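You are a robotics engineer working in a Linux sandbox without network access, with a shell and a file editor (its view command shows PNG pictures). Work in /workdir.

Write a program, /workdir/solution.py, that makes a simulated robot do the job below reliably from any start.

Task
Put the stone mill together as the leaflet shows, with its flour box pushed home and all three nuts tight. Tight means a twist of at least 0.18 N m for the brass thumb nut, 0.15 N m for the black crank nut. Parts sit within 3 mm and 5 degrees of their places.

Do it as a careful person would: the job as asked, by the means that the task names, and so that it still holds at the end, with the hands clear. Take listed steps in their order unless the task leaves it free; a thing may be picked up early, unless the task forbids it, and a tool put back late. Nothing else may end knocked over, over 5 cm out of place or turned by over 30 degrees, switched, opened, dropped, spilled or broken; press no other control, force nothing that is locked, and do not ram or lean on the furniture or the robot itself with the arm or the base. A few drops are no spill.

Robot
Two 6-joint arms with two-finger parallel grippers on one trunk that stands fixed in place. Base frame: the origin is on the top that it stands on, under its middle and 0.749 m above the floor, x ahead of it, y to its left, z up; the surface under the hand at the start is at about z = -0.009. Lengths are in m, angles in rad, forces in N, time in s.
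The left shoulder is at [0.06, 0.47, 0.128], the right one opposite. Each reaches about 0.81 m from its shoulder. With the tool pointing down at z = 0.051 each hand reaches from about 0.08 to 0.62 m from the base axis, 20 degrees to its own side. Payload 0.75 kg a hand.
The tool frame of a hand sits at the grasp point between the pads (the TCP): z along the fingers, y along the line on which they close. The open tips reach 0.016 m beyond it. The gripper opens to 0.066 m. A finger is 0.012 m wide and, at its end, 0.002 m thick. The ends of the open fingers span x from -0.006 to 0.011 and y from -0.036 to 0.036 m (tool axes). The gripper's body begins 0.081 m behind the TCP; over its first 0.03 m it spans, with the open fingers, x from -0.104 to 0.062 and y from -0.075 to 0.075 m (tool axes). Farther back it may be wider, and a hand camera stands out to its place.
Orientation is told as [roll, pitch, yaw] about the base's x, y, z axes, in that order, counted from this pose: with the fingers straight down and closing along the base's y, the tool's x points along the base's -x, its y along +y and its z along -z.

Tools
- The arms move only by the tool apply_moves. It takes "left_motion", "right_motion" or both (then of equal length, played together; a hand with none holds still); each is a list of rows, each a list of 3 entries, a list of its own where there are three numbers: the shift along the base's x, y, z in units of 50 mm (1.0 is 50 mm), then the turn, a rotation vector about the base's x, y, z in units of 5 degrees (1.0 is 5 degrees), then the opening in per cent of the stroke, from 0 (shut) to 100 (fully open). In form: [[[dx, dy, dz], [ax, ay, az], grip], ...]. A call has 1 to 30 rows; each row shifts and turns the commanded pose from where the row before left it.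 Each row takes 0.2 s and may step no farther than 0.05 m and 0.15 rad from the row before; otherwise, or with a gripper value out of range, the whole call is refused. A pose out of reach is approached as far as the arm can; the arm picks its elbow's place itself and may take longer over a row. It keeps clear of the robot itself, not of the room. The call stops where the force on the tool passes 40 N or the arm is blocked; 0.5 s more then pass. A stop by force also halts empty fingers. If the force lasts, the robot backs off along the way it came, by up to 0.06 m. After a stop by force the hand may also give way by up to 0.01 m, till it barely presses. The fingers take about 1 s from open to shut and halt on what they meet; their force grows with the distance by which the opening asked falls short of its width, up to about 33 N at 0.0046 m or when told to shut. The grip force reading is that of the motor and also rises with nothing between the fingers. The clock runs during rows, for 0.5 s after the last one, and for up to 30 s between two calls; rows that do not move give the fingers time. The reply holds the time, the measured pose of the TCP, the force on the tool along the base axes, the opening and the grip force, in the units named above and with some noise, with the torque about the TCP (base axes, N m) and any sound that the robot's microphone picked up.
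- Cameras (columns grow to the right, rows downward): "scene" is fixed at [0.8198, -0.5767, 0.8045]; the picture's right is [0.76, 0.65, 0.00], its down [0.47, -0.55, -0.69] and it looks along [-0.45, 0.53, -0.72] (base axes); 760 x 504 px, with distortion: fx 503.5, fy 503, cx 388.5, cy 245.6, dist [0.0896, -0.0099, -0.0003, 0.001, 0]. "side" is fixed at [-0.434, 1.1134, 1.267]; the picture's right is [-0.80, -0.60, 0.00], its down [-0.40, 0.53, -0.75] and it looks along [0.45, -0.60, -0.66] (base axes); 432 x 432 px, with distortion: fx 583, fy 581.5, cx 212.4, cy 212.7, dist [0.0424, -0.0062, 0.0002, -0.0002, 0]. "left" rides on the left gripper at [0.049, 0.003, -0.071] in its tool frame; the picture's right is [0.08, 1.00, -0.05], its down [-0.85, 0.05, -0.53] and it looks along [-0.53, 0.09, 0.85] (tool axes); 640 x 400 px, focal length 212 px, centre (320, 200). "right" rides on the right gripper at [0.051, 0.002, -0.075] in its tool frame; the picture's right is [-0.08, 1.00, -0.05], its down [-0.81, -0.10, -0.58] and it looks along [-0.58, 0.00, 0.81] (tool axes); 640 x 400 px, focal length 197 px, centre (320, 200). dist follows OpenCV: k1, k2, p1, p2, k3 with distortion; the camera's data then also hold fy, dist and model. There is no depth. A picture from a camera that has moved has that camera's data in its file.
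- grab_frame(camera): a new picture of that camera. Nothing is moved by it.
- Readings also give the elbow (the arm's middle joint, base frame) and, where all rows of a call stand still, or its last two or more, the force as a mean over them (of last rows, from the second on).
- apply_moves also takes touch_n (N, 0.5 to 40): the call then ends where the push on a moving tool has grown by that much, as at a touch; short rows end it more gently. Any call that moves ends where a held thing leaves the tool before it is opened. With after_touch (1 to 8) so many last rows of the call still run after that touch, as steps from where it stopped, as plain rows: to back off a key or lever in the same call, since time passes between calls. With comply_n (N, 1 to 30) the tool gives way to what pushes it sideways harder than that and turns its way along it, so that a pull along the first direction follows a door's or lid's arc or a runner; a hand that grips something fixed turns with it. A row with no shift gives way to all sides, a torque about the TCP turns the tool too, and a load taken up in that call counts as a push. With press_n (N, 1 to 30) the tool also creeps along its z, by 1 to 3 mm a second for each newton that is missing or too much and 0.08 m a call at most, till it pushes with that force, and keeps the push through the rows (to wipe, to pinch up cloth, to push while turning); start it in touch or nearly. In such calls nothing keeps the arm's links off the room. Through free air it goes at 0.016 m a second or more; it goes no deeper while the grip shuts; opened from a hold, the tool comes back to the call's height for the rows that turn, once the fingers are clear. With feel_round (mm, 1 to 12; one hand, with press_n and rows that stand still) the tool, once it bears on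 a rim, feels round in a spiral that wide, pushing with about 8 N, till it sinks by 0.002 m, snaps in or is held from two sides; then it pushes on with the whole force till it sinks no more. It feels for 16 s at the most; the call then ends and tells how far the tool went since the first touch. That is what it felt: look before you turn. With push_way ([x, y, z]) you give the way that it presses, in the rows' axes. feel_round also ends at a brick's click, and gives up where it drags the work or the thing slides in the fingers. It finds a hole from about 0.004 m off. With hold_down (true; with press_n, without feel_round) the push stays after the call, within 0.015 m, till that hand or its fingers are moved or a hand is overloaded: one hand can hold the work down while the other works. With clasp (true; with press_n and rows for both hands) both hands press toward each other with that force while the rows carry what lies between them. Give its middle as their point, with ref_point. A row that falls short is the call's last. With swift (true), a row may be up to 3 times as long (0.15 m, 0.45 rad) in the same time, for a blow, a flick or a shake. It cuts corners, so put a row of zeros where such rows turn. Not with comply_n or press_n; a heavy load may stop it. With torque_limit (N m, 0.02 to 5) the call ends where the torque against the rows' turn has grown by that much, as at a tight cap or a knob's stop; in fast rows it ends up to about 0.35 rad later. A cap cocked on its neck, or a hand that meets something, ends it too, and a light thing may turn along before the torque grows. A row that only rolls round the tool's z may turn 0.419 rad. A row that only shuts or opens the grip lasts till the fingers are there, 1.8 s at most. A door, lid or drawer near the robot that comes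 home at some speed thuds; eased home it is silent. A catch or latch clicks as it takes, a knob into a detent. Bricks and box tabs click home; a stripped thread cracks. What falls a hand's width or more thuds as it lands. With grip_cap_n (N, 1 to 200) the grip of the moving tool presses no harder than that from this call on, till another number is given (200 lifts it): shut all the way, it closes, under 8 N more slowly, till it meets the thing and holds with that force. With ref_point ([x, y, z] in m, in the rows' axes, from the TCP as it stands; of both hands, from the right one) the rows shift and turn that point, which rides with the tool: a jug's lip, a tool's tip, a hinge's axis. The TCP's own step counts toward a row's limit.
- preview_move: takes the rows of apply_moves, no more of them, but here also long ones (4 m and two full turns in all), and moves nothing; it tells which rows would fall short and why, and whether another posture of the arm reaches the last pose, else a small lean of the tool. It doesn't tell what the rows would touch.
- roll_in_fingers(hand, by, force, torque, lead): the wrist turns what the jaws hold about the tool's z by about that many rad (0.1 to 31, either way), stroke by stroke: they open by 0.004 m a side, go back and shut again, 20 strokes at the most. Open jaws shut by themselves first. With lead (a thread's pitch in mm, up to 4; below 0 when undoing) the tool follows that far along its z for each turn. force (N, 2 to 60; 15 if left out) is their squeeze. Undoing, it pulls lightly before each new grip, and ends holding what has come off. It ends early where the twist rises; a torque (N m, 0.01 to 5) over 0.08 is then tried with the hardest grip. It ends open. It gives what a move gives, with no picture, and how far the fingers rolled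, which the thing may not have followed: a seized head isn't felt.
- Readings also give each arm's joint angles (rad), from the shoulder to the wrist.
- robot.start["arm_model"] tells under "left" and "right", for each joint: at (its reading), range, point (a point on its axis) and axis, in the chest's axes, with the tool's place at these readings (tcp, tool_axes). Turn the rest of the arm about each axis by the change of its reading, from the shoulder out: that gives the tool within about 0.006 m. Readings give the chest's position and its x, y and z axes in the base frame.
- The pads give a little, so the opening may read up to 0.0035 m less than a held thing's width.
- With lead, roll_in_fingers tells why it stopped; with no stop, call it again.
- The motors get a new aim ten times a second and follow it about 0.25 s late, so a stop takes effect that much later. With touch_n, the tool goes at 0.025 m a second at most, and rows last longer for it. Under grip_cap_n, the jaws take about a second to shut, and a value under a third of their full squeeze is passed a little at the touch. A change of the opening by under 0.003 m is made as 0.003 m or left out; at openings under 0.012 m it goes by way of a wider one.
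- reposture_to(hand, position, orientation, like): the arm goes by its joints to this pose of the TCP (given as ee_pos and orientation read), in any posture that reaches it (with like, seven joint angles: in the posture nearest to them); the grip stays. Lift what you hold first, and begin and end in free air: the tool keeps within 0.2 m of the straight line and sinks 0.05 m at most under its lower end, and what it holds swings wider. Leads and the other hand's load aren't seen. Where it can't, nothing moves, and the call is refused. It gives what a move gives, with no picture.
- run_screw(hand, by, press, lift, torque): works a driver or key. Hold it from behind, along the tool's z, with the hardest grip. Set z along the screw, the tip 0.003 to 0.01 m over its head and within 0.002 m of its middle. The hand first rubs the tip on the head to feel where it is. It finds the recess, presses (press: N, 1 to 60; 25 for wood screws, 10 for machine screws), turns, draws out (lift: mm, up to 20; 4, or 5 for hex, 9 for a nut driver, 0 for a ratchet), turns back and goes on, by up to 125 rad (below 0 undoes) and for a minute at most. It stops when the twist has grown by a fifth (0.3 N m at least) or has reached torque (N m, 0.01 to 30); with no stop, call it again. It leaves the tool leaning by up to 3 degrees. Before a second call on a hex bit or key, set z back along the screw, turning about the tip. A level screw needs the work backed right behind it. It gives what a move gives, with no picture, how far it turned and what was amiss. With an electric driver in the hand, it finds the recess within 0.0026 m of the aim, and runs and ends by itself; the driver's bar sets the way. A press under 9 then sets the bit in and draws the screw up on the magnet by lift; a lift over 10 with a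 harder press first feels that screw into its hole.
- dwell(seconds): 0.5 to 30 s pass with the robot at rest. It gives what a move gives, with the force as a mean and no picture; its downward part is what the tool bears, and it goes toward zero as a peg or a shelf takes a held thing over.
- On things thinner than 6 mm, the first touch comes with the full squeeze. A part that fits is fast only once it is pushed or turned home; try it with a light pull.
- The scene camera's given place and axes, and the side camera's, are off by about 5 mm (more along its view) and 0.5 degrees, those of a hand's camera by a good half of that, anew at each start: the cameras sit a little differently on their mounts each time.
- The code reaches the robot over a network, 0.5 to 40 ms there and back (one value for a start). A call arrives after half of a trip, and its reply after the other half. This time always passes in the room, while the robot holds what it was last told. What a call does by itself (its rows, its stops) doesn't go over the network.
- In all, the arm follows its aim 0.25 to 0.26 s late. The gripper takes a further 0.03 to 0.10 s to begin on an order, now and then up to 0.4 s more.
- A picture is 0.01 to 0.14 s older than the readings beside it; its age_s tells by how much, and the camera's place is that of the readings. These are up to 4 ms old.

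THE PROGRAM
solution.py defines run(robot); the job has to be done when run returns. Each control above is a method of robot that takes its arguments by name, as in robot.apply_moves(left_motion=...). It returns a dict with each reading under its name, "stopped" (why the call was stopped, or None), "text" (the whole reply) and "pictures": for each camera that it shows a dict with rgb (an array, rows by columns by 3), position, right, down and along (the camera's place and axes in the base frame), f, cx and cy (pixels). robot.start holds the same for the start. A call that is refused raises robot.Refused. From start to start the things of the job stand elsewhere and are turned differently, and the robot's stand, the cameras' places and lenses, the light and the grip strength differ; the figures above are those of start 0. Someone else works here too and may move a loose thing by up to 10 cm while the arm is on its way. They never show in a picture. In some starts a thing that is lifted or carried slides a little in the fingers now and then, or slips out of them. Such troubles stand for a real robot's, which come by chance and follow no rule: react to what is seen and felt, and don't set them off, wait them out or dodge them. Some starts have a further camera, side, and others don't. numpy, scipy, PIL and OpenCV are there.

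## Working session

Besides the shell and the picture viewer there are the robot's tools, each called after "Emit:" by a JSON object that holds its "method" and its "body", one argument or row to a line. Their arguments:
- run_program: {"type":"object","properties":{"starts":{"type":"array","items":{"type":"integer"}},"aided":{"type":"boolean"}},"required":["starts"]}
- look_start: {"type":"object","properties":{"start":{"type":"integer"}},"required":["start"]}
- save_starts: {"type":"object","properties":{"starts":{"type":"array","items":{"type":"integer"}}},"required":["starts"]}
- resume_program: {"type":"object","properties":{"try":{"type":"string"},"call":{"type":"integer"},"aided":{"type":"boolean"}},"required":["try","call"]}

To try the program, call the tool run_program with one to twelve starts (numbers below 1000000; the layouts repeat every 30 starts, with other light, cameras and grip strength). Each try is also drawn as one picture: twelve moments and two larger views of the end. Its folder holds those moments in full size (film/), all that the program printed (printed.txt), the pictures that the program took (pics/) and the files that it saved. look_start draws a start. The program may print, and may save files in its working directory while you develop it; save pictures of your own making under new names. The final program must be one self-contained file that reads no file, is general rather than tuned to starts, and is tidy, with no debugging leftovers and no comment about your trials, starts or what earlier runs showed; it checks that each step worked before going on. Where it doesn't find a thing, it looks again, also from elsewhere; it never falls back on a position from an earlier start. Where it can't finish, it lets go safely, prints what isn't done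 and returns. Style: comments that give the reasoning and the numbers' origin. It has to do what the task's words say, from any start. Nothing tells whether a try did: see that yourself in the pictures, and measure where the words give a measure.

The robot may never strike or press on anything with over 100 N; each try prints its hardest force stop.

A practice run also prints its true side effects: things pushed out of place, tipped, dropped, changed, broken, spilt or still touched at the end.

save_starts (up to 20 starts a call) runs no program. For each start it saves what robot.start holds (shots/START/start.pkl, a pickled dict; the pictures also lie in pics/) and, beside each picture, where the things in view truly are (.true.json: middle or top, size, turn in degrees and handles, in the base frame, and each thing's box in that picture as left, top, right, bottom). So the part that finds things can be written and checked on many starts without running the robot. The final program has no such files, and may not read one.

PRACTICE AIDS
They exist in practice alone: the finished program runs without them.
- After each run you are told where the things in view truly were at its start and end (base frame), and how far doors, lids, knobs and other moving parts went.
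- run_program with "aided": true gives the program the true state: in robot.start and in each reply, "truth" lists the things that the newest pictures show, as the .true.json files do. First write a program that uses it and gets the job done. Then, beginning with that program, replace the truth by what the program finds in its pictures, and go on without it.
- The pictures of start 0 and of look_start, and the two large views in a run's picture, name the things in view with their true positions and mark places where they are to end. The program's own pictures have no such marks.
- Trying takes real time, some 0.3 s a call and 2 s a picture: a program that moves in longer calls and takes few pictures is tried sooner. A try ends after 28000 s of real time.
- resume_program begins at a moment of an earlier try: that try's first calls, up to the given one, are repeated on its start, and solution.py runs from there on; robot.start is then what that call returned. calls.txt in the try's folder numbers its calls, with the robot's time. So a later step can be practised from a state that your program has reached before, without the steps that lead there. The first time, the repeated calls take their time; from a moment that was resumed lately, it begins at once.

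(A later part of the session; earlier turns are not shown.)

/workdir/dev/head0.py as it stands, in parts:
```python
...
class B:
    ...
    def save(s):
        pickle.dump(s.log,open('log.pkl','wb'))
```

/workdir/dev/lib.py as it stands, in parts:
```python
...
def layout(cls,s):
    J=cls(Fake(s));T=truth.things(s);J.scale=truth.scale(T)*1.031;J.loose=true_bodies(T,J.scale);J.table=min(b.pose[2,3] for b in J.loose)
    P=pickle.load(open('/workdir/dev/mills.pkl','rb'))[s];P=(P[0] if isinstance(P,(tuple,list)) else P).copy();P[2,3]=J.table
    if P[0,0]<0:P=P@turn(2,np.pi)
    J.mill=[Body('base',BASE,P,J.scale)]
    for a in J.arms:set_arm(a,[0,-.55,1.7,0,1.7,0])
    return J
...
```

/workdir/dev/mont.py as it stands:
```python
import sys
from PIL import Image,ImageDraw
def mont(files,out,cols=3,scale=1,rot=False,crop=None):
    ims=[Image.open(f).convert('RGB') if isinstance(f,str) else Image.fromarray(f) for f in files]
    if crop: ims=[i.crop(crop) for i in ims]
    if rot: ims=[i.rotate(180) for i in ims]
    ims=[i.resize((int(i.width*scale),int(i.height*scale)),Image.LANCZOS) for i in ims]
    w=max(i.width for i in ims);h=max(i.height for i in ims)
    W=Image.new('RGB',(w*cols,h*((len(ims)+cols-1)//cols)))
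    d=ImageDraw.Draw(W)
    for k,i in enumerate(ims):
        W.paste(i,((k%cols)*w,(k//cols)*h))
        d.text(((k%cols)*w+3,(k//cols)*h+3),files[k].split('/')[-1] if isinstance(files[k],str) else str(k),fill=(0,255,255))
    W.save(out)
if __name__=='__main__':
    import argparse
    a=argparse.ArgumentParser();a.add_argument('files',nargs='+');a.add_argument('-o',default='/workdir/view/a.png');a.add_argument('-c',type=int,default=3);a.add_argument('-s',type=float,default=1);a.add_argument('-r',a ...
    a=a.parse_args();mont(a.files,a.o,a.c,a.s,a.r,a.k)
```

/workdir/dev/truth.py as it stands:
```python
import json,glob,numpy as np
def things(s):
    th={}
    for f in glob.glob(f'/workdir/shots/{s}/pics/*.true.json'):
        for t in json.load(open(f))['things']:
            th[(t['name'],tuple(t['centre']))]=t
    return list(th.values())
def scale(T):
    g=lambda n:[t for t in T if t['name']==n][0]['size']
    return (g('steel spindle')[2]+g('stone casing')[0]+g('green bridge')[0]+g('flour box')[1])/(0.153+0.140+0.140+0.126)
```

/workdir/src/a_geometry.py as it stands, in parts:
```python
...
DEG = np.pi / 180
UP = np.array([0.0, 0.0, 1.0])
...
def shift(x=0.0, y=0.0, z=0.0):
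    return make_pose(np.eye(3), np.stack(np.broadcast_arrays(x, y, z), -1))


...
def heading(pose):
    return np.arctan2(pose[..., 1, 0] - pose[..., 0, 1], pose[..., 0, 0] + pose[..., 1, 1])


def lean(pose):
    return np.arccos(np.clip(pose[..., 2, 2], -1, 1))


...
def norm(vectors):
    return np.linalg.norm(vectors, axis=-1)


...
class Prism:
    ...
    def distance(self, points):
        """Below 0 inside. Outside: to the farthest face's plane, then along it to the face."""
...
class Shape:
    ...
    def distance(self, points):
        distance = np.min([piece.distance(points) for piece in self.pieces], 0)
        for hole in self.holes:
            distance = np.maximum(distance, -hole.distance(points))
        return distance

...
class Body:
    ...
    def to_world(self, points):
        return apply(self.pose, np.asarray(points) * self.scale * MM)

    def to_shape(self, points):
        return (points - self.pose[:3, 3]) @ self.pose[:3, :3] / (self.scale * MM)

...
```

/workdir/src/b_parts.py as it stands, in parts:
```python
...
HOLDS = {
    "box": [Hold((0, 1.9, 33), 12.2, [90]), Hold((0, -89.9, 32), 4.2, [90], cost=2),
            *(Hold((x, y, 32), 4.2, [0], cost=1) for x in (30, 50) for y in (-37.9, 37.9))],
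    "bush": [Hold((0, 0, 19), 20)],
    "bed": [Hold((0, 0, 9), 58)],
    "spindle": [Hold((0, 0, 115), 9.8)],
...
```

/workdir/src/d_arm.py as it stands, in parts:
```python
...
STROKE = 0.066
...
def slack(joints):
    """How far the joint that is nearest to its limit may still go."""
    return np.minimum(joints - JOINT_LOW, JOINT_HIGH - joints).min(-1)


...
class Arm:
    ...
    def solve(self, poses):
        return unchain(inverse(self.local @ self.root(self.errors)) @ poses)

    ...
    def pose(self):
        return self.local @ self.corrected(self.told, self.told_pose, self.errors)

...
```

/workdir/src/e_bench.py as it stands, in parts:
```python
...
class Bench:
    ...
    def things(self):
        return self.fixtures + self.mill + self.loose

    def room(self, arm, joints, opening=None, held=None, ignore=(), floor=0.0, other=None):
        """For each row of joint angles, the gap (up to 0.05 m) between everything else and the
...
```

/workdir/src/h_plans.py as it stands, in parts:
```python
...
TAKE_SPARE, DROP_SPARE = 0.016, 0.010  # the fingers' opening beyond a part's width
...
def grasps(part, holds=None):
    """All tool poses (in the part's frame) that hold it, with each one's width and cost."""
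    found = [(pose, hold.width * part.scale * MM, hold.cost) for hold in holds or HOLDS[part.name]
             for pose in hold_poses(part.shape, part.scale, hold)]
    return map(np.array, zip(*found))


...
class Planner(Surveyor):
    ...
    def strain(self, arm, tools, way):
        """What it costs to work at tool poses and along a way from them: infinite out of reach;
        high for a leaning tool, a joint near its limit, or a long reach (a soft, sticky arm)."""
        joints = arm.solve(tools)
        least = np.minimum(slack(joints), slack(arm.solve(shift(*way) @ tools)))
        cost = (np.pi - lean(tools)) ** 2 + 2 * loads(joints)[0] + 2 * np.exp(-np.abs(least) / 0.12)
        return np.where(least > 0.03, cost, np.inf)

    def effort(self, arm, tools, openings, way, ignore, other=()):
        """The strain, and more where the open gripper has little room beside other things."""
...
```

```bash
cd /workdir && cat dev/hooks.py dev/x_two.py dev/x_survey.py dev/plantest.py dev/par.sh dev/ed.py
```

```text
# ---------------------------------------------------------------- dev only
import pickle, sys, time, traceback
np.set_printoptions(precision=2, suppress=True, linewidth=220)
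class Tap:
    def __init__(s, robot, n=0):
        s.r = robot; s.start = robot.start; s.Refused = robot.Refused; s.n = n; s.t = 0; s.truth = {}; s.last = []
        s.f = open('out.log', 'w'); s.views = []; s.moves = []; s.take(robot.start); s.texts = open('texts.log', 'w')
    def take(s, r):
        s.t = r.get('t', s.t)
        if r.get('truth') and r.get('pictures'):
            s.last = r['truth']
            for t in r['truth']:
                s.truth[(t['name'], tuple(t['centre']))] = t
    def __getattr__(s, k):
        def call(**kw):
            s.n += 1
            try: r = getattr(s.r, k)(**kw)
            except s.Refused as e: log('   REFUSED', k, e); raise
            s.take(r)
            L = [l for l in r.get('text', '').split('\n') if l and not l.startswith(('left_', 'right_', 'chest', 't:', 'left joints', 'right joints'))]
            if k != 'grab_frame': print(s.n, k, {a: (len(b) if a.endswith('motion') else b) for a, b in kw.items()}, L, file=s.texts)
            if r.get('stopped'): log('   STOP', k, r['stopped'])
            for l in L:
                if 'out of reach' in l: log('   REACH', l[-90:])
                if 'sound' in l.lower() or 'heard' in l.lower(): log('   SOUND', l)
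            return r
        return call
TAP = None
def log(*a):
    if TAP is None: print(*a)
    else: print('[%d %.0fs]' % (TAP.n, TAP.t), *a, file=TAP.f, flush=True)
def wrap_method(cls, name):
    def deco(fn):
        old = getattr(cls, name)
        setattr(cls, name, lambda self, *a, **k: fn(old, self, *a, **k))
    return deco
def brief(b): return None if b is None else (b.name, b.pose.copy(), b.scale)
@wrap_method(Bench, 'look')
def _(old, self, arm):
    v = old(self, arm); v.n = TAP.n
    TAP.views.append(dict(n=TAP.n, side=arm.side, pose=v.pose.copy(), tool=arm.pose, told=arm.told, told_pose=arm.told_pose, opening=arm.opening, mount=arm.mount, other=(self.other(arm).joints, self.other(arm).opening),
                          mill=[brief(b) for b in self.mill], loose=[brief(b) for b in self.loose], held={a.side: brief(a.held) for a in self.arms}, truth=TAP.last, scale=self.scale))
    return v
@wrap_method(Arm, 'follow')
def _(old, self, path, *a, **k):
    q0, l0 = self.joints, self.lead.copy()
    r = old(self, path, *a, **k)
    TAP.moves.append(dict(n=TAP.n, side=self.side, q0=q0, l0=l0, path=np.array(path), q1=self.joints, l1=self.lead.copy(), k=k, ok=r, held=self.held and self.held.name, F=self.reply[self.side + '_wrist_force'], T=self.reply[self.side + '_ft_torque'], w=self.opening, g=self.reply[self.side + '_finger_force']))
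    return r
def dev_run(robot, fn, n=0):
    global TAP
    TAP = Tap(robot, n); t = time.process_time()
    try: fn(TAP)
    except Exception:
        log(traceback.format_exc()); print('CRASH', traceback.format_exc()[-300:])
    log('cpu', time.process_time() - t)
    pickle.dump((TAP.views, TAP.moves), open('log.pkl', 'wb')); TAP.texts.close()
def overlay(view,bodies,others=(),k=3,crop=None,rot=True,pad=12,size=None):
    P=[view.project(view.edges(b,[*others,*[o for o in bodies if o is not b]])[0]) for b in bodies]
    if crop=='auto':
        A=np.vstack(P)
        if len(A)==0: A=np.array([[0,0],view.size])
        c=(A.min(0)+A.max(0))/2;h=min((A.max(0)-A.min(0)).max()/2+pad,199)
        c=np.clip(c,h,view.size-h);crop=(int(c[0]-h),int(c[1]-h),int(c[0]-h)+int(2*h),int(c[1]-h)+int(2*h))
    if crop is None: crop=(0,0,*view.size)
    im=view.picture['rgb'].astype(np.float32)[crop[1]:crop[3],crop[0]:crop[2]]
    if size: k=size/max(im.shape[:2])
    im=cv2.resize(im,None,fx=k,fy=k,interpolation=cv2.INTER_CUBIC).clip(0,255)
    im=(255*(im/255)**0.8).astype(np.uint8)
    for i,p in enumerate(P):
        for u in (p-crop[:2]+0.5)*k-0.5: cv2.circle(im,(int(round(u[0]*8)),int(round(u[1]*8))),6,[(0,255,0),(255,0,255),(0,255,255),(255,255,0)][i%4],-1,cv2.LINE_AA,3)
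    return np.ascontiguousarray(im[::-1,::-1]) if rot and view.size[0]==640 else im
TN={'flour box':'box','brass bush':'bush','grey bed stone':'bed','steel spindle':'spindle','beige runner stone':'runner','stone casing':'casing','wooden hopper':'hopper','black pillar':'pillar','green bridge':'bridge','orange crank':'crank','brass thumb nut':'thumb nut','black crank nut':'crank nut','spindle block':'block'}
def true_bodies(T,sc):
    out=[]
    for t in T:
        P=shift(*t['centre'][:2],t['foot_top_z'][0])@turn(2,t['yaw']*DEG)
        if t['name']=='leaflet': out.append(Body('leaflet',LEAFLET,P,t['size'][0]/.420))
        elif t['name'] in TN:
            n=TN[t['name']];S=SHAPES[n]
            if n in('casing','bridge','box','bed'):P=P@turn(2,np.pi/2)
            out.append(Body(n,S,P@shift(*(-S.middle[:2]*sc*MM)),sc))
    return out

import os
from PIL import Image
def note(view, bodies, tag='', others=()):
    if TAP is None: return
    os.makedirs('ov', exist_ok=True)
    Image.fromarray(overlay(view, bodies, others, crop='auto', size=480, pad=25)).save('ov/%04d%s.jpg' % (getattr(view, 'n', TAP.n), tag), quality=90)
def mm(step): return np.r_[step[:3] * 1000, step[3:] / DEG].round(1)
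def true_now(name): return [(t['centre'], t['yaw'], t['tilt'], t['foot_top_z']) for t in TAP.last if TN.get(t['name']) == name]
class Pk(pickle.Pickler):
    def persistent_id(s, o):
        if o is TAP: return 'tap'
        if isinstance(o, type) and globals().get(o.__name__) is o: return o.__name__
        if isinstance(o, Shape):
            for k, v in {**globals(), **SHAPES}.items():
                if v is o: return k
class Up(pickle.Unpickler):
    def persistent_load(s, k): return TAP if k == 'tap' else {**globals(), **SHAPES}[k]
def save_state(J, tag):
    with open('state_%d.pkl' % TAP.n, 'wb') as f: Pk(f).dump(J.__dict__)
    log('STATE', tag)
def load_state(cls, path):
    J = cls.__new__(cls); J.__dict__.update(Up(open(path, 'rb')).load()); TAP.n = int(path.split('_')[-1][:-4])
    for a in J.arms: a.read(TAP.start)
    return J
@wrap_method(Hands, 'spot')
def _(old, self, part, views, reach):
    P = part.pose
    try: f = old(self, part, views, reach); log('  spot', part.name, 'sup %.2f n %d' % (f.support, f.count), mm(step_between(P, part.pose)), 'z %.1f' % ((part.pose[2, 3] - self.table) * 1000)); return f
    finally: note(views[-1], [part], 'spot')
@wrap_method(Hands, 'check_hold')
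def _(old, self, arm, view):
    P = arm.held.pose; f = old(self, arm, view); log('  hold', 'sup %.2f n %d' % (f.support, f.count), mm(step_between(P, arm.held.pose)), 'w %.1f' % (arm.opening * 1000))
    note(view, [arm.held.at(view.pose @ inverse(arm.mount) @ arm.held.pose)] + (self.mill if norm(arm.pose[:2, 3] - self.mill[0].pose[:2, 3]) < .1 else []), 'hold'); return f
@wrap_method(MillFinder, 'anchor')
def _(old, self, view, *a):
    P = view.pose @ shift(z=.09); c = old(self, view, *a); getattr(self, 'quiet', 0) or log('  anchor', None if c is None else mm(step_between(P, c @ P))); return c
@wrap_method(Arm, 'settle')
def _(old, self, goal, *a, **k):
    n = TAP.n; old(self, goal, *a, **k); log('  settle', TAP.n - n, mm(step_between(goal, self.pose)))
def in_mill(J, P): return np.r_[J.mill[0].to_shape(P[:3, 3]), step_between(np.eye(4), inverse(J.mill[0].pose @ turn(2, heading(inverse(J.mill[0].pose) @ P))) @ P)[3:5] / DEG, heading(inverse(J.mill[0].pose) @ P) / DEG].round(1)
def true_in_mill(J, name):
    return [(J.mill[0].to_shape(np.r_[c[:2], z[0]]).round(1).tolist(), round(y - heading(J.mill[0].pose) / DEG), t) for c, y, t, z in true_now(name) if norm(c[:2] - J.mill[0].pose[:2, 3]) < .12]
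TRACE = []
def traced(old, self, goal, *a, **k):
    r = old(self, goal, *a, **k)
    if TRACE and self.held:
        log('    ' + old.__name__[0] + ' z %.1f' % in_mill(TRACE[0], goal @ self.held.pose)[2], 'err', mm(step_between(goal @ self.held.pose, self.pose @ self.held.pose)), 'F', np.array(self.reply[self.side + '_wrist_force']).round())
    return r
wrap_method(Arm, 'move')(traced); wrap_method(Arm, 'wriggle')(traced)
@wrap_method(Fitter, 'put_on')
def _(old, self, seat, plan, *r):
    TRACE.append(self)
    try: return old(self, seat, plan, *r)
    finally:
        TRACE.clear(); a = plan.arm
        if a.held: log('  put', in_mill(self, a.pose @ a.held.pose), true_in_mill(self, seat.name))
@wrap_method(Fitter, 'measure_spindle')
def _(old, self, views):
    r = old(self, views); log('  spindle', in_mill(self, self.fitted('spindle').pose), ' '.join('%.2f/%d' % (f.support, in_mill(self, f.pose)[5]) for f in r), true_in_mill(self, 'spindle')); return r
def begin(cls, tap):
    J = cls(tap)
    for arm in J.arms: J.park(arm)
    bases = J.find_base(J.fixed_views())
    J.loose = true_bodies(list(tap.truth.values()), bases[0].scale)
    J.unseen = .15
    J.quiet = 1; views = J.calibrate(bases[0]); b = J.mill[0]; J.unseen = 0; J.quiet = 0
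    T = list(tap.truth.values()); J.loose = true_bodies(T, J.scale)
    log('mill', b.pose[:3, 3] * 1000, 'yaw %.1f scale %.4f' % (heading(b.pose) / DEG, b.scale), len(views), 'true table', min(t['foot_top_z'][0] for t in T), [t['size'][2] / .1484 for t in T if 'steel' in t['name']], len(J.loose))
    for p in J.loose: p.pose[2, 3] = J.table + (4 * MM * J.scale if p.name == 'spindle' else 0)
    save_state(J, 'calibrated'); return J
def tq(arm): T = np.array(arm.reply[arm.side + '_ft_torque']); return '%.2f/%.2f/%d' % (-T @ arm.told_pose[:3, 2], T[2], arm.reply[arm.side + '_wrist_force'][2])
def strokes(J, nut, arm, T, n, cap):
    w = HOLDS[nut.name][0][1] * J.scale * MM
    arm.set_opening(w + DROP_SPARE); J.travel(arm, arm.solve(shift(z=.02) @ T[0])); J.sight(arm); dz = 0
    for k in range(n):
        t = [z for z, y, t in true_in_mill(J, nut.name) if norm(z[:2] - J.mill[0].to_shape(nut.pose[:3, 3])[:2]) < 10]
        if t: dz = (t[0][2] - 1.3 - J.mill[0].to_shape(nut.pose[:3, 3])[2]) * MM * J.scale
        P = shift(z=dz) @ T
        arm.settle(P[0], .001); arm.set_opening(0, grip_cap_n=cap); o = [tq(arm), 'g%.0f' % arm.reply[arm.side + '_finger_force']]
        for i in range(1, len(P), 10): arm.trace(P[i:i + 10], touching=True); o.append(tq(arm))
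        arm.set_opening(w + DROP_SPARE, grip_cap_n=200); v = J.look(arm); note(v, [nut.at(shift(z=dz) @ nut.pose)], 'nut'); log('STROKE', cap, *o, true_in_mill(J, nut.name))
        arm.trace(P[::-1])
    arm.move(shift(z=.03) @ arm.pose)
def main(tap):
    J = load_state(Screwer, '/workdir/runs/018_start2/state_486.pkl')
    for k, seat in enumerate(SEATS[10:]):
        rise = (J.top_gate(seat) - seat.place[2]) * MM * J.scale + HOVER
        G = alike(seat.name, J.in_mill(seat.place, seat.yaw))
        plan, part = min([(J.plan(b, G, rise), b) for b in J.loose if b.name == seat.name], key=lambda p: p[0].cost)
        if plan.cost > 6:
            plan = J.plan_by_table(part, G, rise); arm = plan.arm; J.take(part, plan)
            J.travel(arm, arm.solve(shift(z=.04) @ plan.goal @ inverse(arm.held.pose))); J.check_hold(arm, J.look(arm))
            for h in (.008, -.002): arm.move(shift(z=h) @ plan.goal @ inverse(arm.held.pose), .03, touching=h < 0)
            part = J.let_go(arm, plan.width, .05); J.loose.append(part); plan = J.plan(part, G, rise)
        arm = plan.arm; log('=====', seat.name, plan.cost, arm.side, lean(plan.grasp) / DEG)
        J.take(part, plan); isnut = 'nut' in seat.name
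        log(J.put_on(seat, plan, seat.gates[0] - 3 if isnut else seat.place[2]))
        p = J.let_go(arm, plan.width, 0.04); J.mill.append(p); p.pose = J.over_seat(seat, plan.goal, in_mill(J, p.pose)[2])
        V = J.inspect(arm, J.mill[-1].middle)
        f = fit_pose(V, [p], [.002] * 3 + [.03] * 3, J.mill[:-1]); log('DONE', seat.name, '%.2f' % f.support, in_mill(J, f.pose), true_in_mill(J, seat.name))
        for v in V: note(v, [p], 'done', J.mill[:-1])
        if k == 1: J.measure_spindle(J.inspect(arm, J.in_mill((0, 0, 190))[:3, 3]))
        save_state(J, seat.name)
        if isnut:
            c, T, a = J.best_stroke(p)
            if k == 1: T = J.arc(a, p, shift(z=.01) @ turn(1, np.pi + 30 * DEG * np.sign(-turn(1, np.pi + .5)[2, 0])) @ shift(*-PAD), .035)[1]
            J.park(J.other(a)); log('arc', len(T), a.side)
            strokes(J, p, a, T, [9, 18, 8][min(k, 2)], 12)
            if k < 2:
                for cap in (18, 25, 200): strokes(J, p, a, T[:11], 1, cap)
def run(robot): dev_run(robot, main)
def main(tap):
    J = Surveyor(tap); extra = {}
    for arm in J.arms: J.park(arm)
    fv = J.fixed_views(); extra['fixed'] = [(tap.n - len(fv) + 1 + i) for i in range(len(fv))]
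    for arm in J.arms:
        J.look(arm); J.travel(arm, np.array([0.9 * arm.mirror, -.55, 1.7, 0, 1.7, 0])); J.look(arm); J.park(arm)
    bases = J.find_base(fv); log('bases', [(b.pose[:2, 3], heading(b.pose) / DEG, b.scale) for b in bases])
    J.loose = [b for b in true_bodies(list(tap.truth.values()), bases[0].scale) if b.name == 'leaflet']
    J.unseen = .15; J.quiet = 1; views = J.calibrate(bases[0]); b = J.mill[0]
    T = list(tap.truth.values())
    log('mill', b.pose[:3, 3] * 1000, 'yaw %.1f scale %.4f' % (heading(b.pose) / DEG, b.scale), len(views), 'true table', min(t['foot_top_z'][0] for t in T), [t['size'][2] / .1484 for t in T if 'steel' in t['name']])
    P = table_grid(.03, J.table + .01).reshape(-1, 3)
    P = P[(norm(P[:, :2]) < .72) & (P[:, 0] > -.13) & (np.min([b.distance(P) for b in J.things()], 0) > 0)]
    views = J.survey(P, views, .012); log('views', len(views))
    extra['views'] = [(v.n, v.pose) for v in views]; extra['truth'] = list(tap.truth.values())
    pickle.dump(extra, open('extra.pkl', 'wb')); save_state(J, 'surveyed')
def run(robot): dev_run(robot, main)
from lib import *
class Dry(Job):
    def take(s,part,plan):
        s.loose.remove(part);s.h=part;s.o.append('%s %s%.1f/%d'%(part.name[:3]+'N'*('nut' in part.name),plan.arm.side[0],plan.cost,round(lean(plan.grasp@turn(0,np.pi))/DEG*np.sign(plan.grasp[2,0])))+(' w%.0f'%(plan.width*1000) if len(HOLDS[part.name])>1 else ''))
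    def set_down(s,arm,goal): s.loose.append(s.h.at(goal));s.o[-1]='['+s.o[-1]+']'
    def park(s,a):pass
    def inspect(s,*a):pass
    def measure_spindle(s,v):pass
for n in map(int,sys.argv[1:]):
    J=layout(Dry,n);t=time.time();J.o=[]
    for seat in SEATS:
        try:
            if seat.name=='box':
                lane=J.lane()
                while B:=[p for p in J.loose if p.name in HOLDS and p.name not in('box','spindle') and lane.distance(p.to_world(p.shape.corners)).min()<0]: J.shift_aside(B[0])
            if any(b.name==seat.name for b in J.loose): J.fetch(seat.name)
            if float(J.o[-1].split()[1][1:].split('/')[0])<4 if '/' in J.o[-1] and '[' not in J.o[-1] else 0: J.o[-1]='.'
        except Stuck as e: J.o.append('STUCK '+seat.name);J.loose=[b for b in J.loose if b.name!=seat.name]
        b=Body(seat.name,SHAPES[seat.name],J.in_mill((*seat.place[:2],seat.rest),seat.yaw),J.scale)
        if seat.name=='box': p=J.plan(b.at(J.box_pose(BOX_OUT)),b.pose[None],.02*UP,holds=BY_KNOB);J.o.append('knob %.1f'%p.cost)
        J.mill.append(b)
        if seat.screwed:
            if seat.name=='thumb nut': c,T,a=J.best_stroke(b,J.arms);x=''
            else: c,p,(T,a)=J.plan_cage(b);x=' cage%d'%(lean(p.grasp@turn(0,np.pi))/DEG*np.sign(p.grasp[2,0]))
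            J.o.append('<%s %.1f a%d t%d%s>'%(a.side[0],c,7.5*(len(T)-1),np.sign(T[0,2,0])*round(180-lean(T[0])/DEG),x) if len(T) else '<NONE>')
        J.todo.pop(0)
    print(n,'%.0fs'%(time.time()-t),' '.join(o for o in J.o if o!='.'),flush=True)
#!/bin/bash
# par.sh script args... : split args over two processes
s=$1; shift; L=("$@"); h=$(( (${#L[@]}+1)/2 )); export OMP_NUM_THREADS=1 OPENBLAS_NUM_THREADS=1
python $s ${L[@]:0:$h} > /tmp/par_a.txt 2>&1 & python $s ${L[@]:$h} > /tmp/par_b.txt 2>&1; wait; cat /tmp/par_a.txt /tmp/par_b.txt
def sub(f,a,b):
    f='/workdir/'+f;s=open(f).read(); assert s.count(a)==1,(f,a,s.count(a)); open(f,'w').write(s.replace(a,b))
def between(f,a,b,new):
    f='/workdir/'+f;s=open(f).read(); assert s.count(a)==1,(f,a,s.count(a)); i=s.index(a); j=s.index(b,i+1) if b else len(s); open(f,'w').write(s[:i]+new+s[j:])
```

```bash
cd /workdir && grep -h "cpu" runs/022_*/out.log runs/018_*/out.log; ls -la --time-style=full-iso runs/022_start30 | head -20; for d in runs/022_*; do echo $d $(ls $d/pics | wc -l) $(stat -c %y $d/out.log | cut -c12-19) $(ls -tr --time-style=full-iso -l $d/pics | sed -n 2p | awk '{print $7}' | cut -c1-8); done; cat dev/mock.py; sed -n 1,144p dev/lib.py | cut -c1-220 | grep -n "^def \|^class " ; python -m pyflakes --version; nproc; df -h /workdir | tail -1
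```

```text
[145 387s] cpu 95.334402062
[147 371s] cpu 95.158409237
[148 379s] cpu 90.95682697599999
[156 407s] cpu 96.014297665
[143 373s] cpu 89.176029124
[137 341s] cpu 87.076105419
[144 362s] cpu 90.921605905
[145 366s] cpu 101.921052046
[139 338s] cpu 95.599898446
[148 350s] cpu 99.293766019
[145 360s] cpu 98.265510404
[151 389s] cpu 93.267638459
[222 447s] cpu 69.756094667
[486 802s] cpu 105.748084251
[459 765s] cpu 98.11150007
[469 725s] cpu 100.812963637
total 1944
drwxr-xr-x  4 agent agent    4096 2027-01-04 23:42:29.531483173 +0000 .
drwxr-xr-x 41 agent agent    4096 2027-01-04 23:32:12.947510863 +0000 ..
-rw-r--r--  1 agent agent    3331 1970-01-01 00:00:00.000000000 +0000 calls.txt
-rw-r--r--  1 agent agent    7857 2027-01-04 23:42:13.067483913 +0000 extra.pkl
drwxr-xr-x  2 agent agent    4096 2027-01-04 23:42:29.515483174 +0000 film
-rw-r--r--  1 agent agent 1634329 1970-01-01 00:00:00.000000000 +0000 film.png
-rw-r--r--  1 agent agent  199190 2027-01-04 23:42:13.072971394 +0000 log.pkl
-rw-r--r--  1 agent agent     252 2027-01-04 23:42:13.071483913 +0000 out.log
drwxr-xr-x  2 agent agent    4096 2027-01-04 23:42:08.292864558 +0000 pics
-rw-r--r--  1 agent agent       0 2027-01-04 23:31:11.033700736 +0000 printed.txt
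-rw-r--r--  1 agent agent   89140 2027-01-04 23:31:10.748492697 +0000 solution.py
-rw-r--r--  1 agent agent   11411 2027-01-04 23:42:13.068731660 +0000 state_145.pkl
-rw-r--r--  1 agent agent   16096 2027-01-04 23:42:13.072971394 +0000 texts.log
runs/022_start30 84 23:42:13 00:00:00
runs/022_start31 84 23:42:37 00:00:00
runs/022_start33 82 23:42:48 00:00:00
runs/022_start37 84 23:43:10 00:00:00
runs/022_start38 82 23:41:34 00:00:00
runs/022_start40 82 23:42:31 00:00:00
runs/022_start41 84 23:42:13 00:00:00
runs/022_start47 82 23:43:03 00:00:00
runs/022_start48 84 23:41:04 00:00:00
runs/022_start50 86 23:42:32 00:00:00
runs/022_start56 84 23:41:34 00:00:00
runs/022_start58 84 23:42:33 00:00:00
# kinematic stand-in for the robot, for smoke tests of motion code
from lib import *
class Mock:
    class Refused(Exception): pass
    def __init__(s,n):
        s.start=Fake(n).start;s.r=dict(s.start);s.P={h:rpose(s.start,h) for h in('left','right')};s.calls=0;s.rows=0
        s.sh={h:np.add(s.start['chest position'],s.start['arm_model'][h]['point'][1]) for h in s.P}
    def reply(s):
        for h,P in s.P.items():
            m=1 if h=='right' else -1;q=unchain(shift(*-s.sh[h])@P)*[m,1,1,m,1,m]
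            s.r.update({h+'_ee_pos':list(P[:3,3]),h+'_orientation':list(Rotation.from_matrix(P[:3,:3]*[-1,1,-1]).as_euler('xyz')),h+'_joint angles':list(np.insert(q,2,0))})
        s.calls+=1;return dict(s.r,stopped=None,text='')
    def apply_moves(s,**k):
        for h in s.P:
            for d,a,g in k.get(h+'_motion',[]): s.P[h]=nudged(s.P[h],np.r_[np.multiply(d,.05),np.multiply(a,5*DEG)]);s.r[h+'_grip_width']=g*.00066;s.rows+=1
        return s.reply()
    def reposture_to(s,**k): return s.reply()
    def grab_frame(s,camera): return s.reply()
if __name__=='__main__':
    R=Mock(2);J=Hands(R)
    for a in J.arms: J.park(a);print(a.joints,R.calls,R.rows);a.settle(shift(z=-.05)@a.pose);a.set_opening(.02)
7:def overlay(view,bodies,others=(),k=3,crop=None,rot=True,pad=12,size=None):
24:def rpose(r,h): return make_pose(Rotation.from_euler('xyz',r[h+'_orientation']).as_matrix()@R0,r[h+'_ee_pos'])
25:def coarse(v,b,reach=40,rolls=(-4,-2,0,2,4),zooms=(0.94,0.97,1,1.03,1.06)):
39:def fitdims(fn,D,free,obs,spreads=(3,2,1.5,1,1),sig=3.0,verbose=True):
75:def fingers0(w=66,m=1.5):
81:def tips0(w=66):
90:def mount0(pic,r,h):
98:def load_pic(run,n,cam):
103:class Fake:
105:def set_arm(a,q,w=0.066):
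108:def true_bodies(T,sc):
118:def layout(cls,s):
126:def body(b): return Body(b[0],ALL[b[0]],b[1],b[2])
127:def logged_view(r,v): return View(load_pic(r,v['n'],v['side']),v['pose'],[Body('g',gripper_shape(round(v['opening']*1000)),v['tool'])])
128:class Up(pickle.Unpickler):
130:class Rec:
2
/dev/vda        252G  2.6G   79G   4% /
python3.13: No module named pyflakes
```

```bash
cd /workdir && sed -n 1,6p dev/lib.py | cut -c1-250; sed -n 98,144p dev/lib.py | cut -c1-260; for d in runs/018_* runs/019_* runs/020_* runs/021_*; do echo $d $(stat -c %y $d/solution.py | cut -c12-19) $(stat -c %y $d/out.log | cut -c12-19) $(tail -1 $d/out.log); done; head -12 runs/022_start30/texts.log | cut -c1-200
```

```text
import glob,sys,pickle,time
sys.path.insert(0,'/workdir/dev')
for _f in sorted(glob.glob('/workdir/src/*.py')): exec(compile(open(_f).read(),_f,'exec'))
from mont import mont
import truth
np.set_printoptions(precision=2,suppress=True,linewidth=220)
def load_pic(run,n,cam):
    calls=[int(l.split()[0]) for l in open(f'{run}/calls.txt') if 'grab' in l]
    fs=sorted([x for x in glob.glob(f'{run}/pics/*.png') if '/000_' not in x],key=lambda x:int(x.split('/')[-1].split('_')[0]))
    f=fs[calls.index(n)-len(calls)];assert cam in f.split('/')[-1],(f,cam)
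    p=json.load(open(f[:-3]+'json'));p['rgb']=np.array(Image.open(f).convert('RGB'));return p
class Fake:
    def __init__(s,n): s.start=pickle.load(open(f'/workdir/shots/{n%30}/start.pkl','rb'))
def set_arm(a,q,w=0.066):
    a.told=np.array(q,float);a.told_pose=a.forward(a.told);a.opening=w
TN={'flour box':'box','brass bush':'bush','grey bed stone':'bed','steel spindle':'spindle','beige runner stone':'runner','stone casing':'casing','wooden hopper':'hopper','black pillar':'pillar','green bridge':'bridge','orange crank':'crank','brass thumb nut':'
def true_bodies(T,sc):
    out=[]
    for t in T:
        P=shift(*t['centre'][:2],t['foot_top_z'][0])@turn(2,t['yaw']*DEG)
        if t['name']=='leaflet': out.append(Body('leaflet',LEAFLET,P,t['size'][0]/.420))
        elif t['name'] in TN:
            n=TN[t['name']];S=SHAPES[n]
            if n in('casing','bridge','box','bed'):P=P@turn(2,np.pi/2)
            out.append(Body(n,S,P@shift(*(-S.middle[:2]*sc*MM)),sc))
    return out
def layout(cls,s):
    J=cls(Fake(s));T=truth.things(s);J.scale=truth.scale(T)*1.031;J.loose=true_bodies(T,J.scale);J.table=min(b.pose[2,3] for b in J.loose)
    P=pickle.load(open('/workdir/dev/mills.pkl','rb'))[s];P=(P[0] if isinstance(P,(tuple,list)) else P).copy();P[2,3]=J.table
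    if P[0,0]<0:P=P@turn(2,np.pi)
    J.mill=[Body('base',BASE,P,J.scale)]
    for a in J.arms:set_arm(a,[0,-.55,1.7,0,1.7,0])
    return J
ALL={**SHAPES,'base':BASE,'leaflet':LEAFLET}
def body(b): return Body(b[0],ALL[b[0]],b[1],b[2])
def logged_view(r,v): return View(load_pic(r,v['n'],v['side']),v['pose'],[Body('g',gripper_shape(round(v['opening']*1000)),v['tool'])])
class Up(pickle.Unpickler):
    def persistent_load(s,k): return None if k=='tap' else {**globals(),**SHAPES}[k]
class Rec:
    """a recorded survey run"""
    def __init__(s,r,cls=None):
        s.r=r;s.views,_=pickle.load(open(r+'/log.pkl','rb'));s.extra=pickle.load(open(r+'/extra.pkl','rb'));s.n=int(r.split('start')[1])
        cls=cls or Surveyor;J=s.J=cls.__new__(cls);J.__dict__.update(Up(open(sorted(glob.glob(r+'/state_*.pkl'),key=lambda f:int(f.split('_')[-1][:-4]))[0],'rb')).load())
        s.truth=true_bodies(s.extra['truth'],J.scale)
    def view(s,v,pose=None):
        V=logged_view(s.r,v);V.n=v['n']
        if pose is not None: V.blockers[0].pose=pose@inverse(V.pose)@V.blockers[0].pose;V.pose=pose
        o=s.J.arms[v['side']=='left'];sh,el,t=o.frames(v['other'][0])
        V.blockers+=[Body('g',gripper_shape(round(v['other'][1]*1000)),t),Body('f',LINK,el),Body('u',LINK,sh@turn(1,.2))]
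        return V
    def survey(s):
        D={v['n']:v for v in s.views};return [s.view(D[n],P) for n,P in s.extra['views']]
    def fixed(s): return [View(load_pic(s.r,n,c)) for n,c in zip(s.extra['fixed'],('scene','side'))]
runs/018_start15 20:59:39 21:08:59 [222 447s] cpu 69.756094667
runs/018_start2 20:59:39 21:18:48 [486 802s] cpu 105.748084251
runs/018_start5 20:59:39 21:17:36 [459 765s] cpu 98.11150007
runs/018_start9 20:59:39 21:17:53 [469 725s] cpu 100.812963637
runs/019_start9 21:36:25 21:56:00 [536 896s] cpu 16.970998895
runs/020_start9 21:59:53 22:13:04 [597 1027s] cpu 19.308164967000003
runs/021_start2 22:16:36 23:16:40 [1115 1936s] cpu 48.377692384
1 apply_moves {'left_motion': 25} []
2 reposture_to {'hand': 'left', 'position': [np.float64(0.2833697123458492), np.float64(0.4704998132972718), np.float64(0.3474920743228296)], 'orientation': [np.float64(0.00011976523022620517), np.flo
3 apply_moves {'right_motion': 13} []
4 reposture_to {'hand': 'right', 'position': [np.float64(0.2833701126532614), np.float64(-0.47033802999248836), np.float64(0.3474922609348542)], 'orientation': [np.float64(0.0006587016436063859), np.f
8 apply_moves {'left_motion': 10} []
9 reposture_to {'hand': 'left', 'position': [np.float64(0.19740177498901576), np.float64(0.2959313926262255), np.float64(0.35333443734358616)], 'orientation': [np.float64(-6.835560043899624e-05), np.f
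11 apply_moves {'left_motion': 10} []
12 reposture_to {'hand': 'left', 'position': [np.float64(0.2878274339882511), np.float64(0.4693267323998246), np.float64(0.3510418794470892)], 'orientation': [np.float64(-0.0020756394904832905), np.fl
14 apply_moves {'right_motion': 10} []
15 reposture_to {'hand': 'right', 'position': [np.float64(0.19819694871613353), np.float64(-0.29573265997180387), np.float64(0.3534642070143885)], 'orientation': [np.float64(-0.0018506446617879702), n
17 apply_moves {'right_motion': 10} []
18 reposture_to {'hand': 'right', 'position': [np.float64(0.2853182240082235), np.float64(-0.4700240984981913), np.float64(0.35153773614404105)], 'orientation': [np.float64(-0.0012141981395360564), np
```

```bash
cd /workdir/dev && cat > stuck.py <<'E'
from lib import *
for n,name in((3,'bridge'),(7,'crank'),(24,'runner'),(26,'pillar')):
    J=layout(Job,n);print('layout',n,'mill',J.mill[0].pose[:3,3],heading(J.mill[0].pose)/DEG,[ (b.pose[:2,3],heading(b.pose)/DEG) for b in J.loose if b.name=='leaflet'])
    for part in [b for b in J.loose if b.name==name]:
        print(' ',name,part.pose[:3,3],heading(part.pose)/DEG,'in mill',J.mill[0].to_shape(part.pose[:3,3]),'near',[(b.name,round(1000*b.distance(part.to_world(part.shape.corners)).min())) for b in J.things() if b is not part and b.distance(part.to_world(part.shape.corners)).min()<.06])
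        H,W,X=grasps(part)
        for a in J.arms:
            T=part.pose@H;s=slack(a.solve(T));st=J.strain(a,T,.045*UP);e=J.effort(a,T,W+TAKE_SPARE,.045*UP,[part])
            ok=np.isfinite(st);r=J.room(a,a.solve(shift(z=.003)@T[ok]),min(W[0]+TAKE_SPARE,STROKE),ignore=[part],floor=.003,other=()) if ok.any() else [0]
            print('   ',a.side,'dist %.3f'%norm(part.pose[:3,3]-a.shoulder),'slack %.2f'%s.max(),'reach',ok.sum(),'free',np.isfinite(e).sum(),'best %.1f'%e.min(),'room %.1f'%(1000*max(r)),'tilts',sorted(set(np.round(np.sign(H[ok,2,0])*(180-lean(H[ok])/DEG)))))
E
python stuck.py; cat > far.py <<'E'
from lib import *
for n in range(30):
    J=layout(Job,n);o=[]
    for part in J.loose:
        if part.name in HOLDS:
            d=min(norm((part.middle-a.shoulder)[:2]) for a in J.arms)
            if d>.6 or d<.2:o.append('%s %.2f'%(part.name,d))
    print(n,o)
E
python far.py
```

```text
layout 3 mill [ 0.4  -0.04 -0.01] 4.507262691352713 [(array([0.64, 0.25]), np.float64(-86.0))]
  bridge [ 0.62 -0.07 -0.01] 13.999999999999995 in mill [223.88 -49.49   0.  ] near [('leaflet', 38)]
    left dist 0.789 slack -0.21 reach 0 free 0 best inf room 0.0 tilts []
    right dist 0.700 slack -0.38 reach 0 free 0 best inf room 0.0 tilts []
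layout 7 mill [ 0.34  0.03 -0.01] 2.765722131311583 [(array([0.6, 0.3]), np.float64(-88.0))]
  crank [ 0.52 -0.07 -0.01] -57.0 in mill [ 188.3  -114.87    0.  ] near [('thumb nut', 48)]
    left dist 0.722 slack 0.10 reach 2 free 1 best 4.2 room 6.2 tilts [np.float64(-50.0), np.float64(50.0)]
    right dist 0.621 slack -0.22 reach 0 free 0 best inf room 0.0 tilts []
layout 24 mill [ 0.39 -0.11 -0.01] 6.684041708987399 [(array([0.64, 0.14]), np.float64(-83.0))]
  runner [ 0.47 -0.04 -0.01] 114.0 in mill [95.68 63.55  0.  ] near [('base', 7)]
    left dist 0.670 slack 0.30 reach 50 free 0 best inf room 0.4 tilts [np.float64(-70.0), np.float64(-60.0), np.float64(-50.0), np.float64(-40.0), np.float64(-30.0), np.float64(30.0), np.float64(40.0), np.float64(50.0), np.float64(60.0), np.float64(70.0)]
    right dist 0.614 slack 0.42 reach 113 free 1 best 2.8 room 9.9 tilts [np.float64(-70.0), np.float64(-60.0), np.float64(-50.0), np.float64(-40.0), np.float64(-30.0), np.float64(-20.0), np.float64(-10.0), np.float64(10.0), np.float64(20.0), np.float64(30.0), np.float64(40.0), np.float64(50.0), np.float64(60.0), np.float64(70.0)]
layout 26 mill [ 0.41  0.11 -0.01] 1.362278931246168 []
  pillar [ 0.25  0.25 -0.01] -117.0 in mill [-156.54  134.2     0.  ] near [('box', 27), ('runner', 56), ('crank nut', 53)]
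    left dist 0.319 slack 0.86 reach 286 free 225 best 0.8 room 30.1 tilts [np.float64(-70.0), np.float64(-60.0), np.float64(-50.0), np.float64(-40.0), np.float64(-30.0), np.float64(-20.0), np.float64(-10.0), np.float64(-0.0), np.float64(10.0), np.float64(20.0), np.float64(30.0), np.float64(40.0), np.float64(50.0), np.float64(60.0), np.float64(70.0)]
    right dist 0.755 slack 0.11 reach 9 free 5 best 3.8 room 15.8 tilts [np.float64(-70.0), np.float64(-60.0), np.float64(-50.0), np.float64(50.0), np.float64(60.0), np.float64(70.0)]
  pillar [ 0.48  0.12 -0.01] 151.0 in mill [62.59  5.77  0.  ] near [('base', -2)]
    left dist 0.559 slack 0.57 reach 202 free 0 best inf room -4.1 tilts [np.float64(-70.0), np.float64(-60.0), np.float64(-50.0), np.float64(-40.0), np.float64(-30.0), np.float64(-20.0), np.float64(-10.0), np.float64(-0.0), np.float64(10.0), np.float64(20.0), np.float64(30.0), np.float64(40.0), np.float64(50.0), np.float64(60.0), np.float64(70.0)]
    right dist 0.736 slack 0.17 reach 18 free 0 best inf room -13.5 tilts [np.float64(-70.0), np.float64(-60.0), np.float64(-50.0), np.float64(50.0), np.float64(60.0), np.float64(70.0)]
0 ['box 0.71', 'casing 0.18']
1 ['hopper 0.18', 'thumb nut 0.61']
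2 ['crank 0.17', 'crank nut 0.19']
3 ['bush 0.62', 'bed 0.17', 'bridge 0.69']
4 ['crank 0.18', 'crank nut 0.19']
5 ['spindle 0.70', 'crank 0.64']
6 ['spindle 0.60']
7 ['box 0.17', 'bridge 0.65', 'crank 0.60', 'thumb nut 0.63']
8 ['spindle 0.60', 'thumb nut 0.15']
9 ['box 0.64']
10 ['pillar 0.13', 'crank nut 0.18']
11 ['bush 0.63', 'spindle 0.71']
12 ['bed 0.18', 'spindle 0.61', 'runner 0.71', 'pillar 0.15']
13 ['bed 0.69', 'spindle 0.61', 'pillar 0.19']
14 ['bridge 0.15']
15 ['spindle 0.64', 'pillar 0.62']
16 ['spindle 0.71', 'casing 0.20', 'pillar 0.61']
17 []
18 ['spindle 0.67', 'pillar 0.13']
19 ['bed 0.66', 'pillar 0.68', 'thumb nut 0.18']
20 ['bush 0.68', 'spindle 0.19', 'thumb nut 0.61']
21 ['thumb nut 0.70', 'crank nut 0.19']
22 ['box 0.18', 'runner 0.20']
23 ['thumb nut 0.19']
24 ['bush 0.17']
25 ['casing 0.19', 'bridge 0.63']
26 []
27 ['runner 0.17', 'thumb nut 0.61', 'crank nut 0.64']
28 ['hopper 0.64', 'thumb nut 0.64']
29 ['spindle 0.65']
```

```bash
cd /workdir && ls shots/26 shots/26/pics 2>/dev/null | head -20; cat dev/mont.py | cut -c1-200; python - <<'E'
import pickle,cv2,numpy as np
from PIL import Image
ims=[]
for n in (3,7,24,26):
    s=pickle.load(open(f'/workdir/shots/{n}/start.pkl','rb'));ims.append(s['pictures']['scene']['rgb'])
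Image.fromarray(np.vstack([np.hstack(ims[:2]),np.hstack(ims[2:])])).save('/workdir/view/a.png')
E
cat runs/022_start56/out.log runs/022_start33/out.log runs/022_start37/out.log
```

```text
shots/26:
pics
start.pkl

shots/26/pics:
000_left.json
000_left.png
000_left.true.json
000_right.json
000_right.png
000_right.true.json
000_scene.json
000_scene.png
000_scene.true.json
000_side.json
000_side.png
000_side.true.json
import sys
from PIL import Image,ImageDraw
def mont(files,out,cols=3,scale=1,rot=False,crop=None):
    ims=[Image.open(f).convert('RGB') if isinstance(f,str) else Image.fromarray(f) for f in files]
    if crop: ims=[i.crop(crop) for i in ims]
    if rot: ims=[i.rotate(180) for i in ims]
    ims=[i.resize((int(i.width*scale),int(i.height*scale)),Image.LANCZOS) for i in ims]
    w=max(i.width for i in ims);h=max(i.height for i in ims)
    W=Image.new('RGB',(w*cols,h*((len(ims)+cols-1)//cols)))
    d=ImageDraw.Draw(W)
    for k,i in enumerate(ims):
        W.paste(i,((k%cols)*w,(k//cols)*h))
        d.text(((k%cols)*w+3,(k//cols)*h+3),files[k].split('/')[-1] if isinstance(files[k],str) else str(k),fill=(0,255,255))
    W.save(out)
if __name__=='__main__':
    import argparse
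    a=argparse.ArgumentParser();a.add_argument('files',nargs='+');a.add_argument('-o',default='/workdir/view/a.png');a.add_argument('-c',type=int,default=3);a.add_argument('-s',type=float,default=1);a
    a=a.parse_args();mont(a.files,a.o,a.c,a.s,a.r,a.k)
[18 23s] bases [(array([0.37, 0.11]), np.float64(1.0155952780265678), 1.04)]
[104 281s] mill [393.59 117.88  -7.  ] yaw 1.3 scale 1.0308 20 true table -0.005 [1.0309973045822103]
[145 360s] views 32
[145 360s] STATE surveyed
[145 360s] cpu 98.265510404
[18 23s] bases [(array([ 0.39, -0.04]), np.float64(4.499300400796521), 0.94)]
[111 316s] mill [391.9  -38.16  -6.68] yaw 4.4 scale 0.9488 20 true table -0.006 [0.9501347708894877]
[148 379s] views 31
[148 379s] STATE surveyed
[148 379s] cpu 90.95682697599999
[18 23s] bases [(array([0.33, 0.01]), np.float64(2.91788167665703), 0.94)]
[116 340s] mill [333.55  28.15  -9.63] yaw 4.2 scale 0.9394 20 true table -0.009 [0.9366576819407009]
[156 407s] views 32
[156 407s] STATE surveyed
[156 407s] cpu 96.014297665
```

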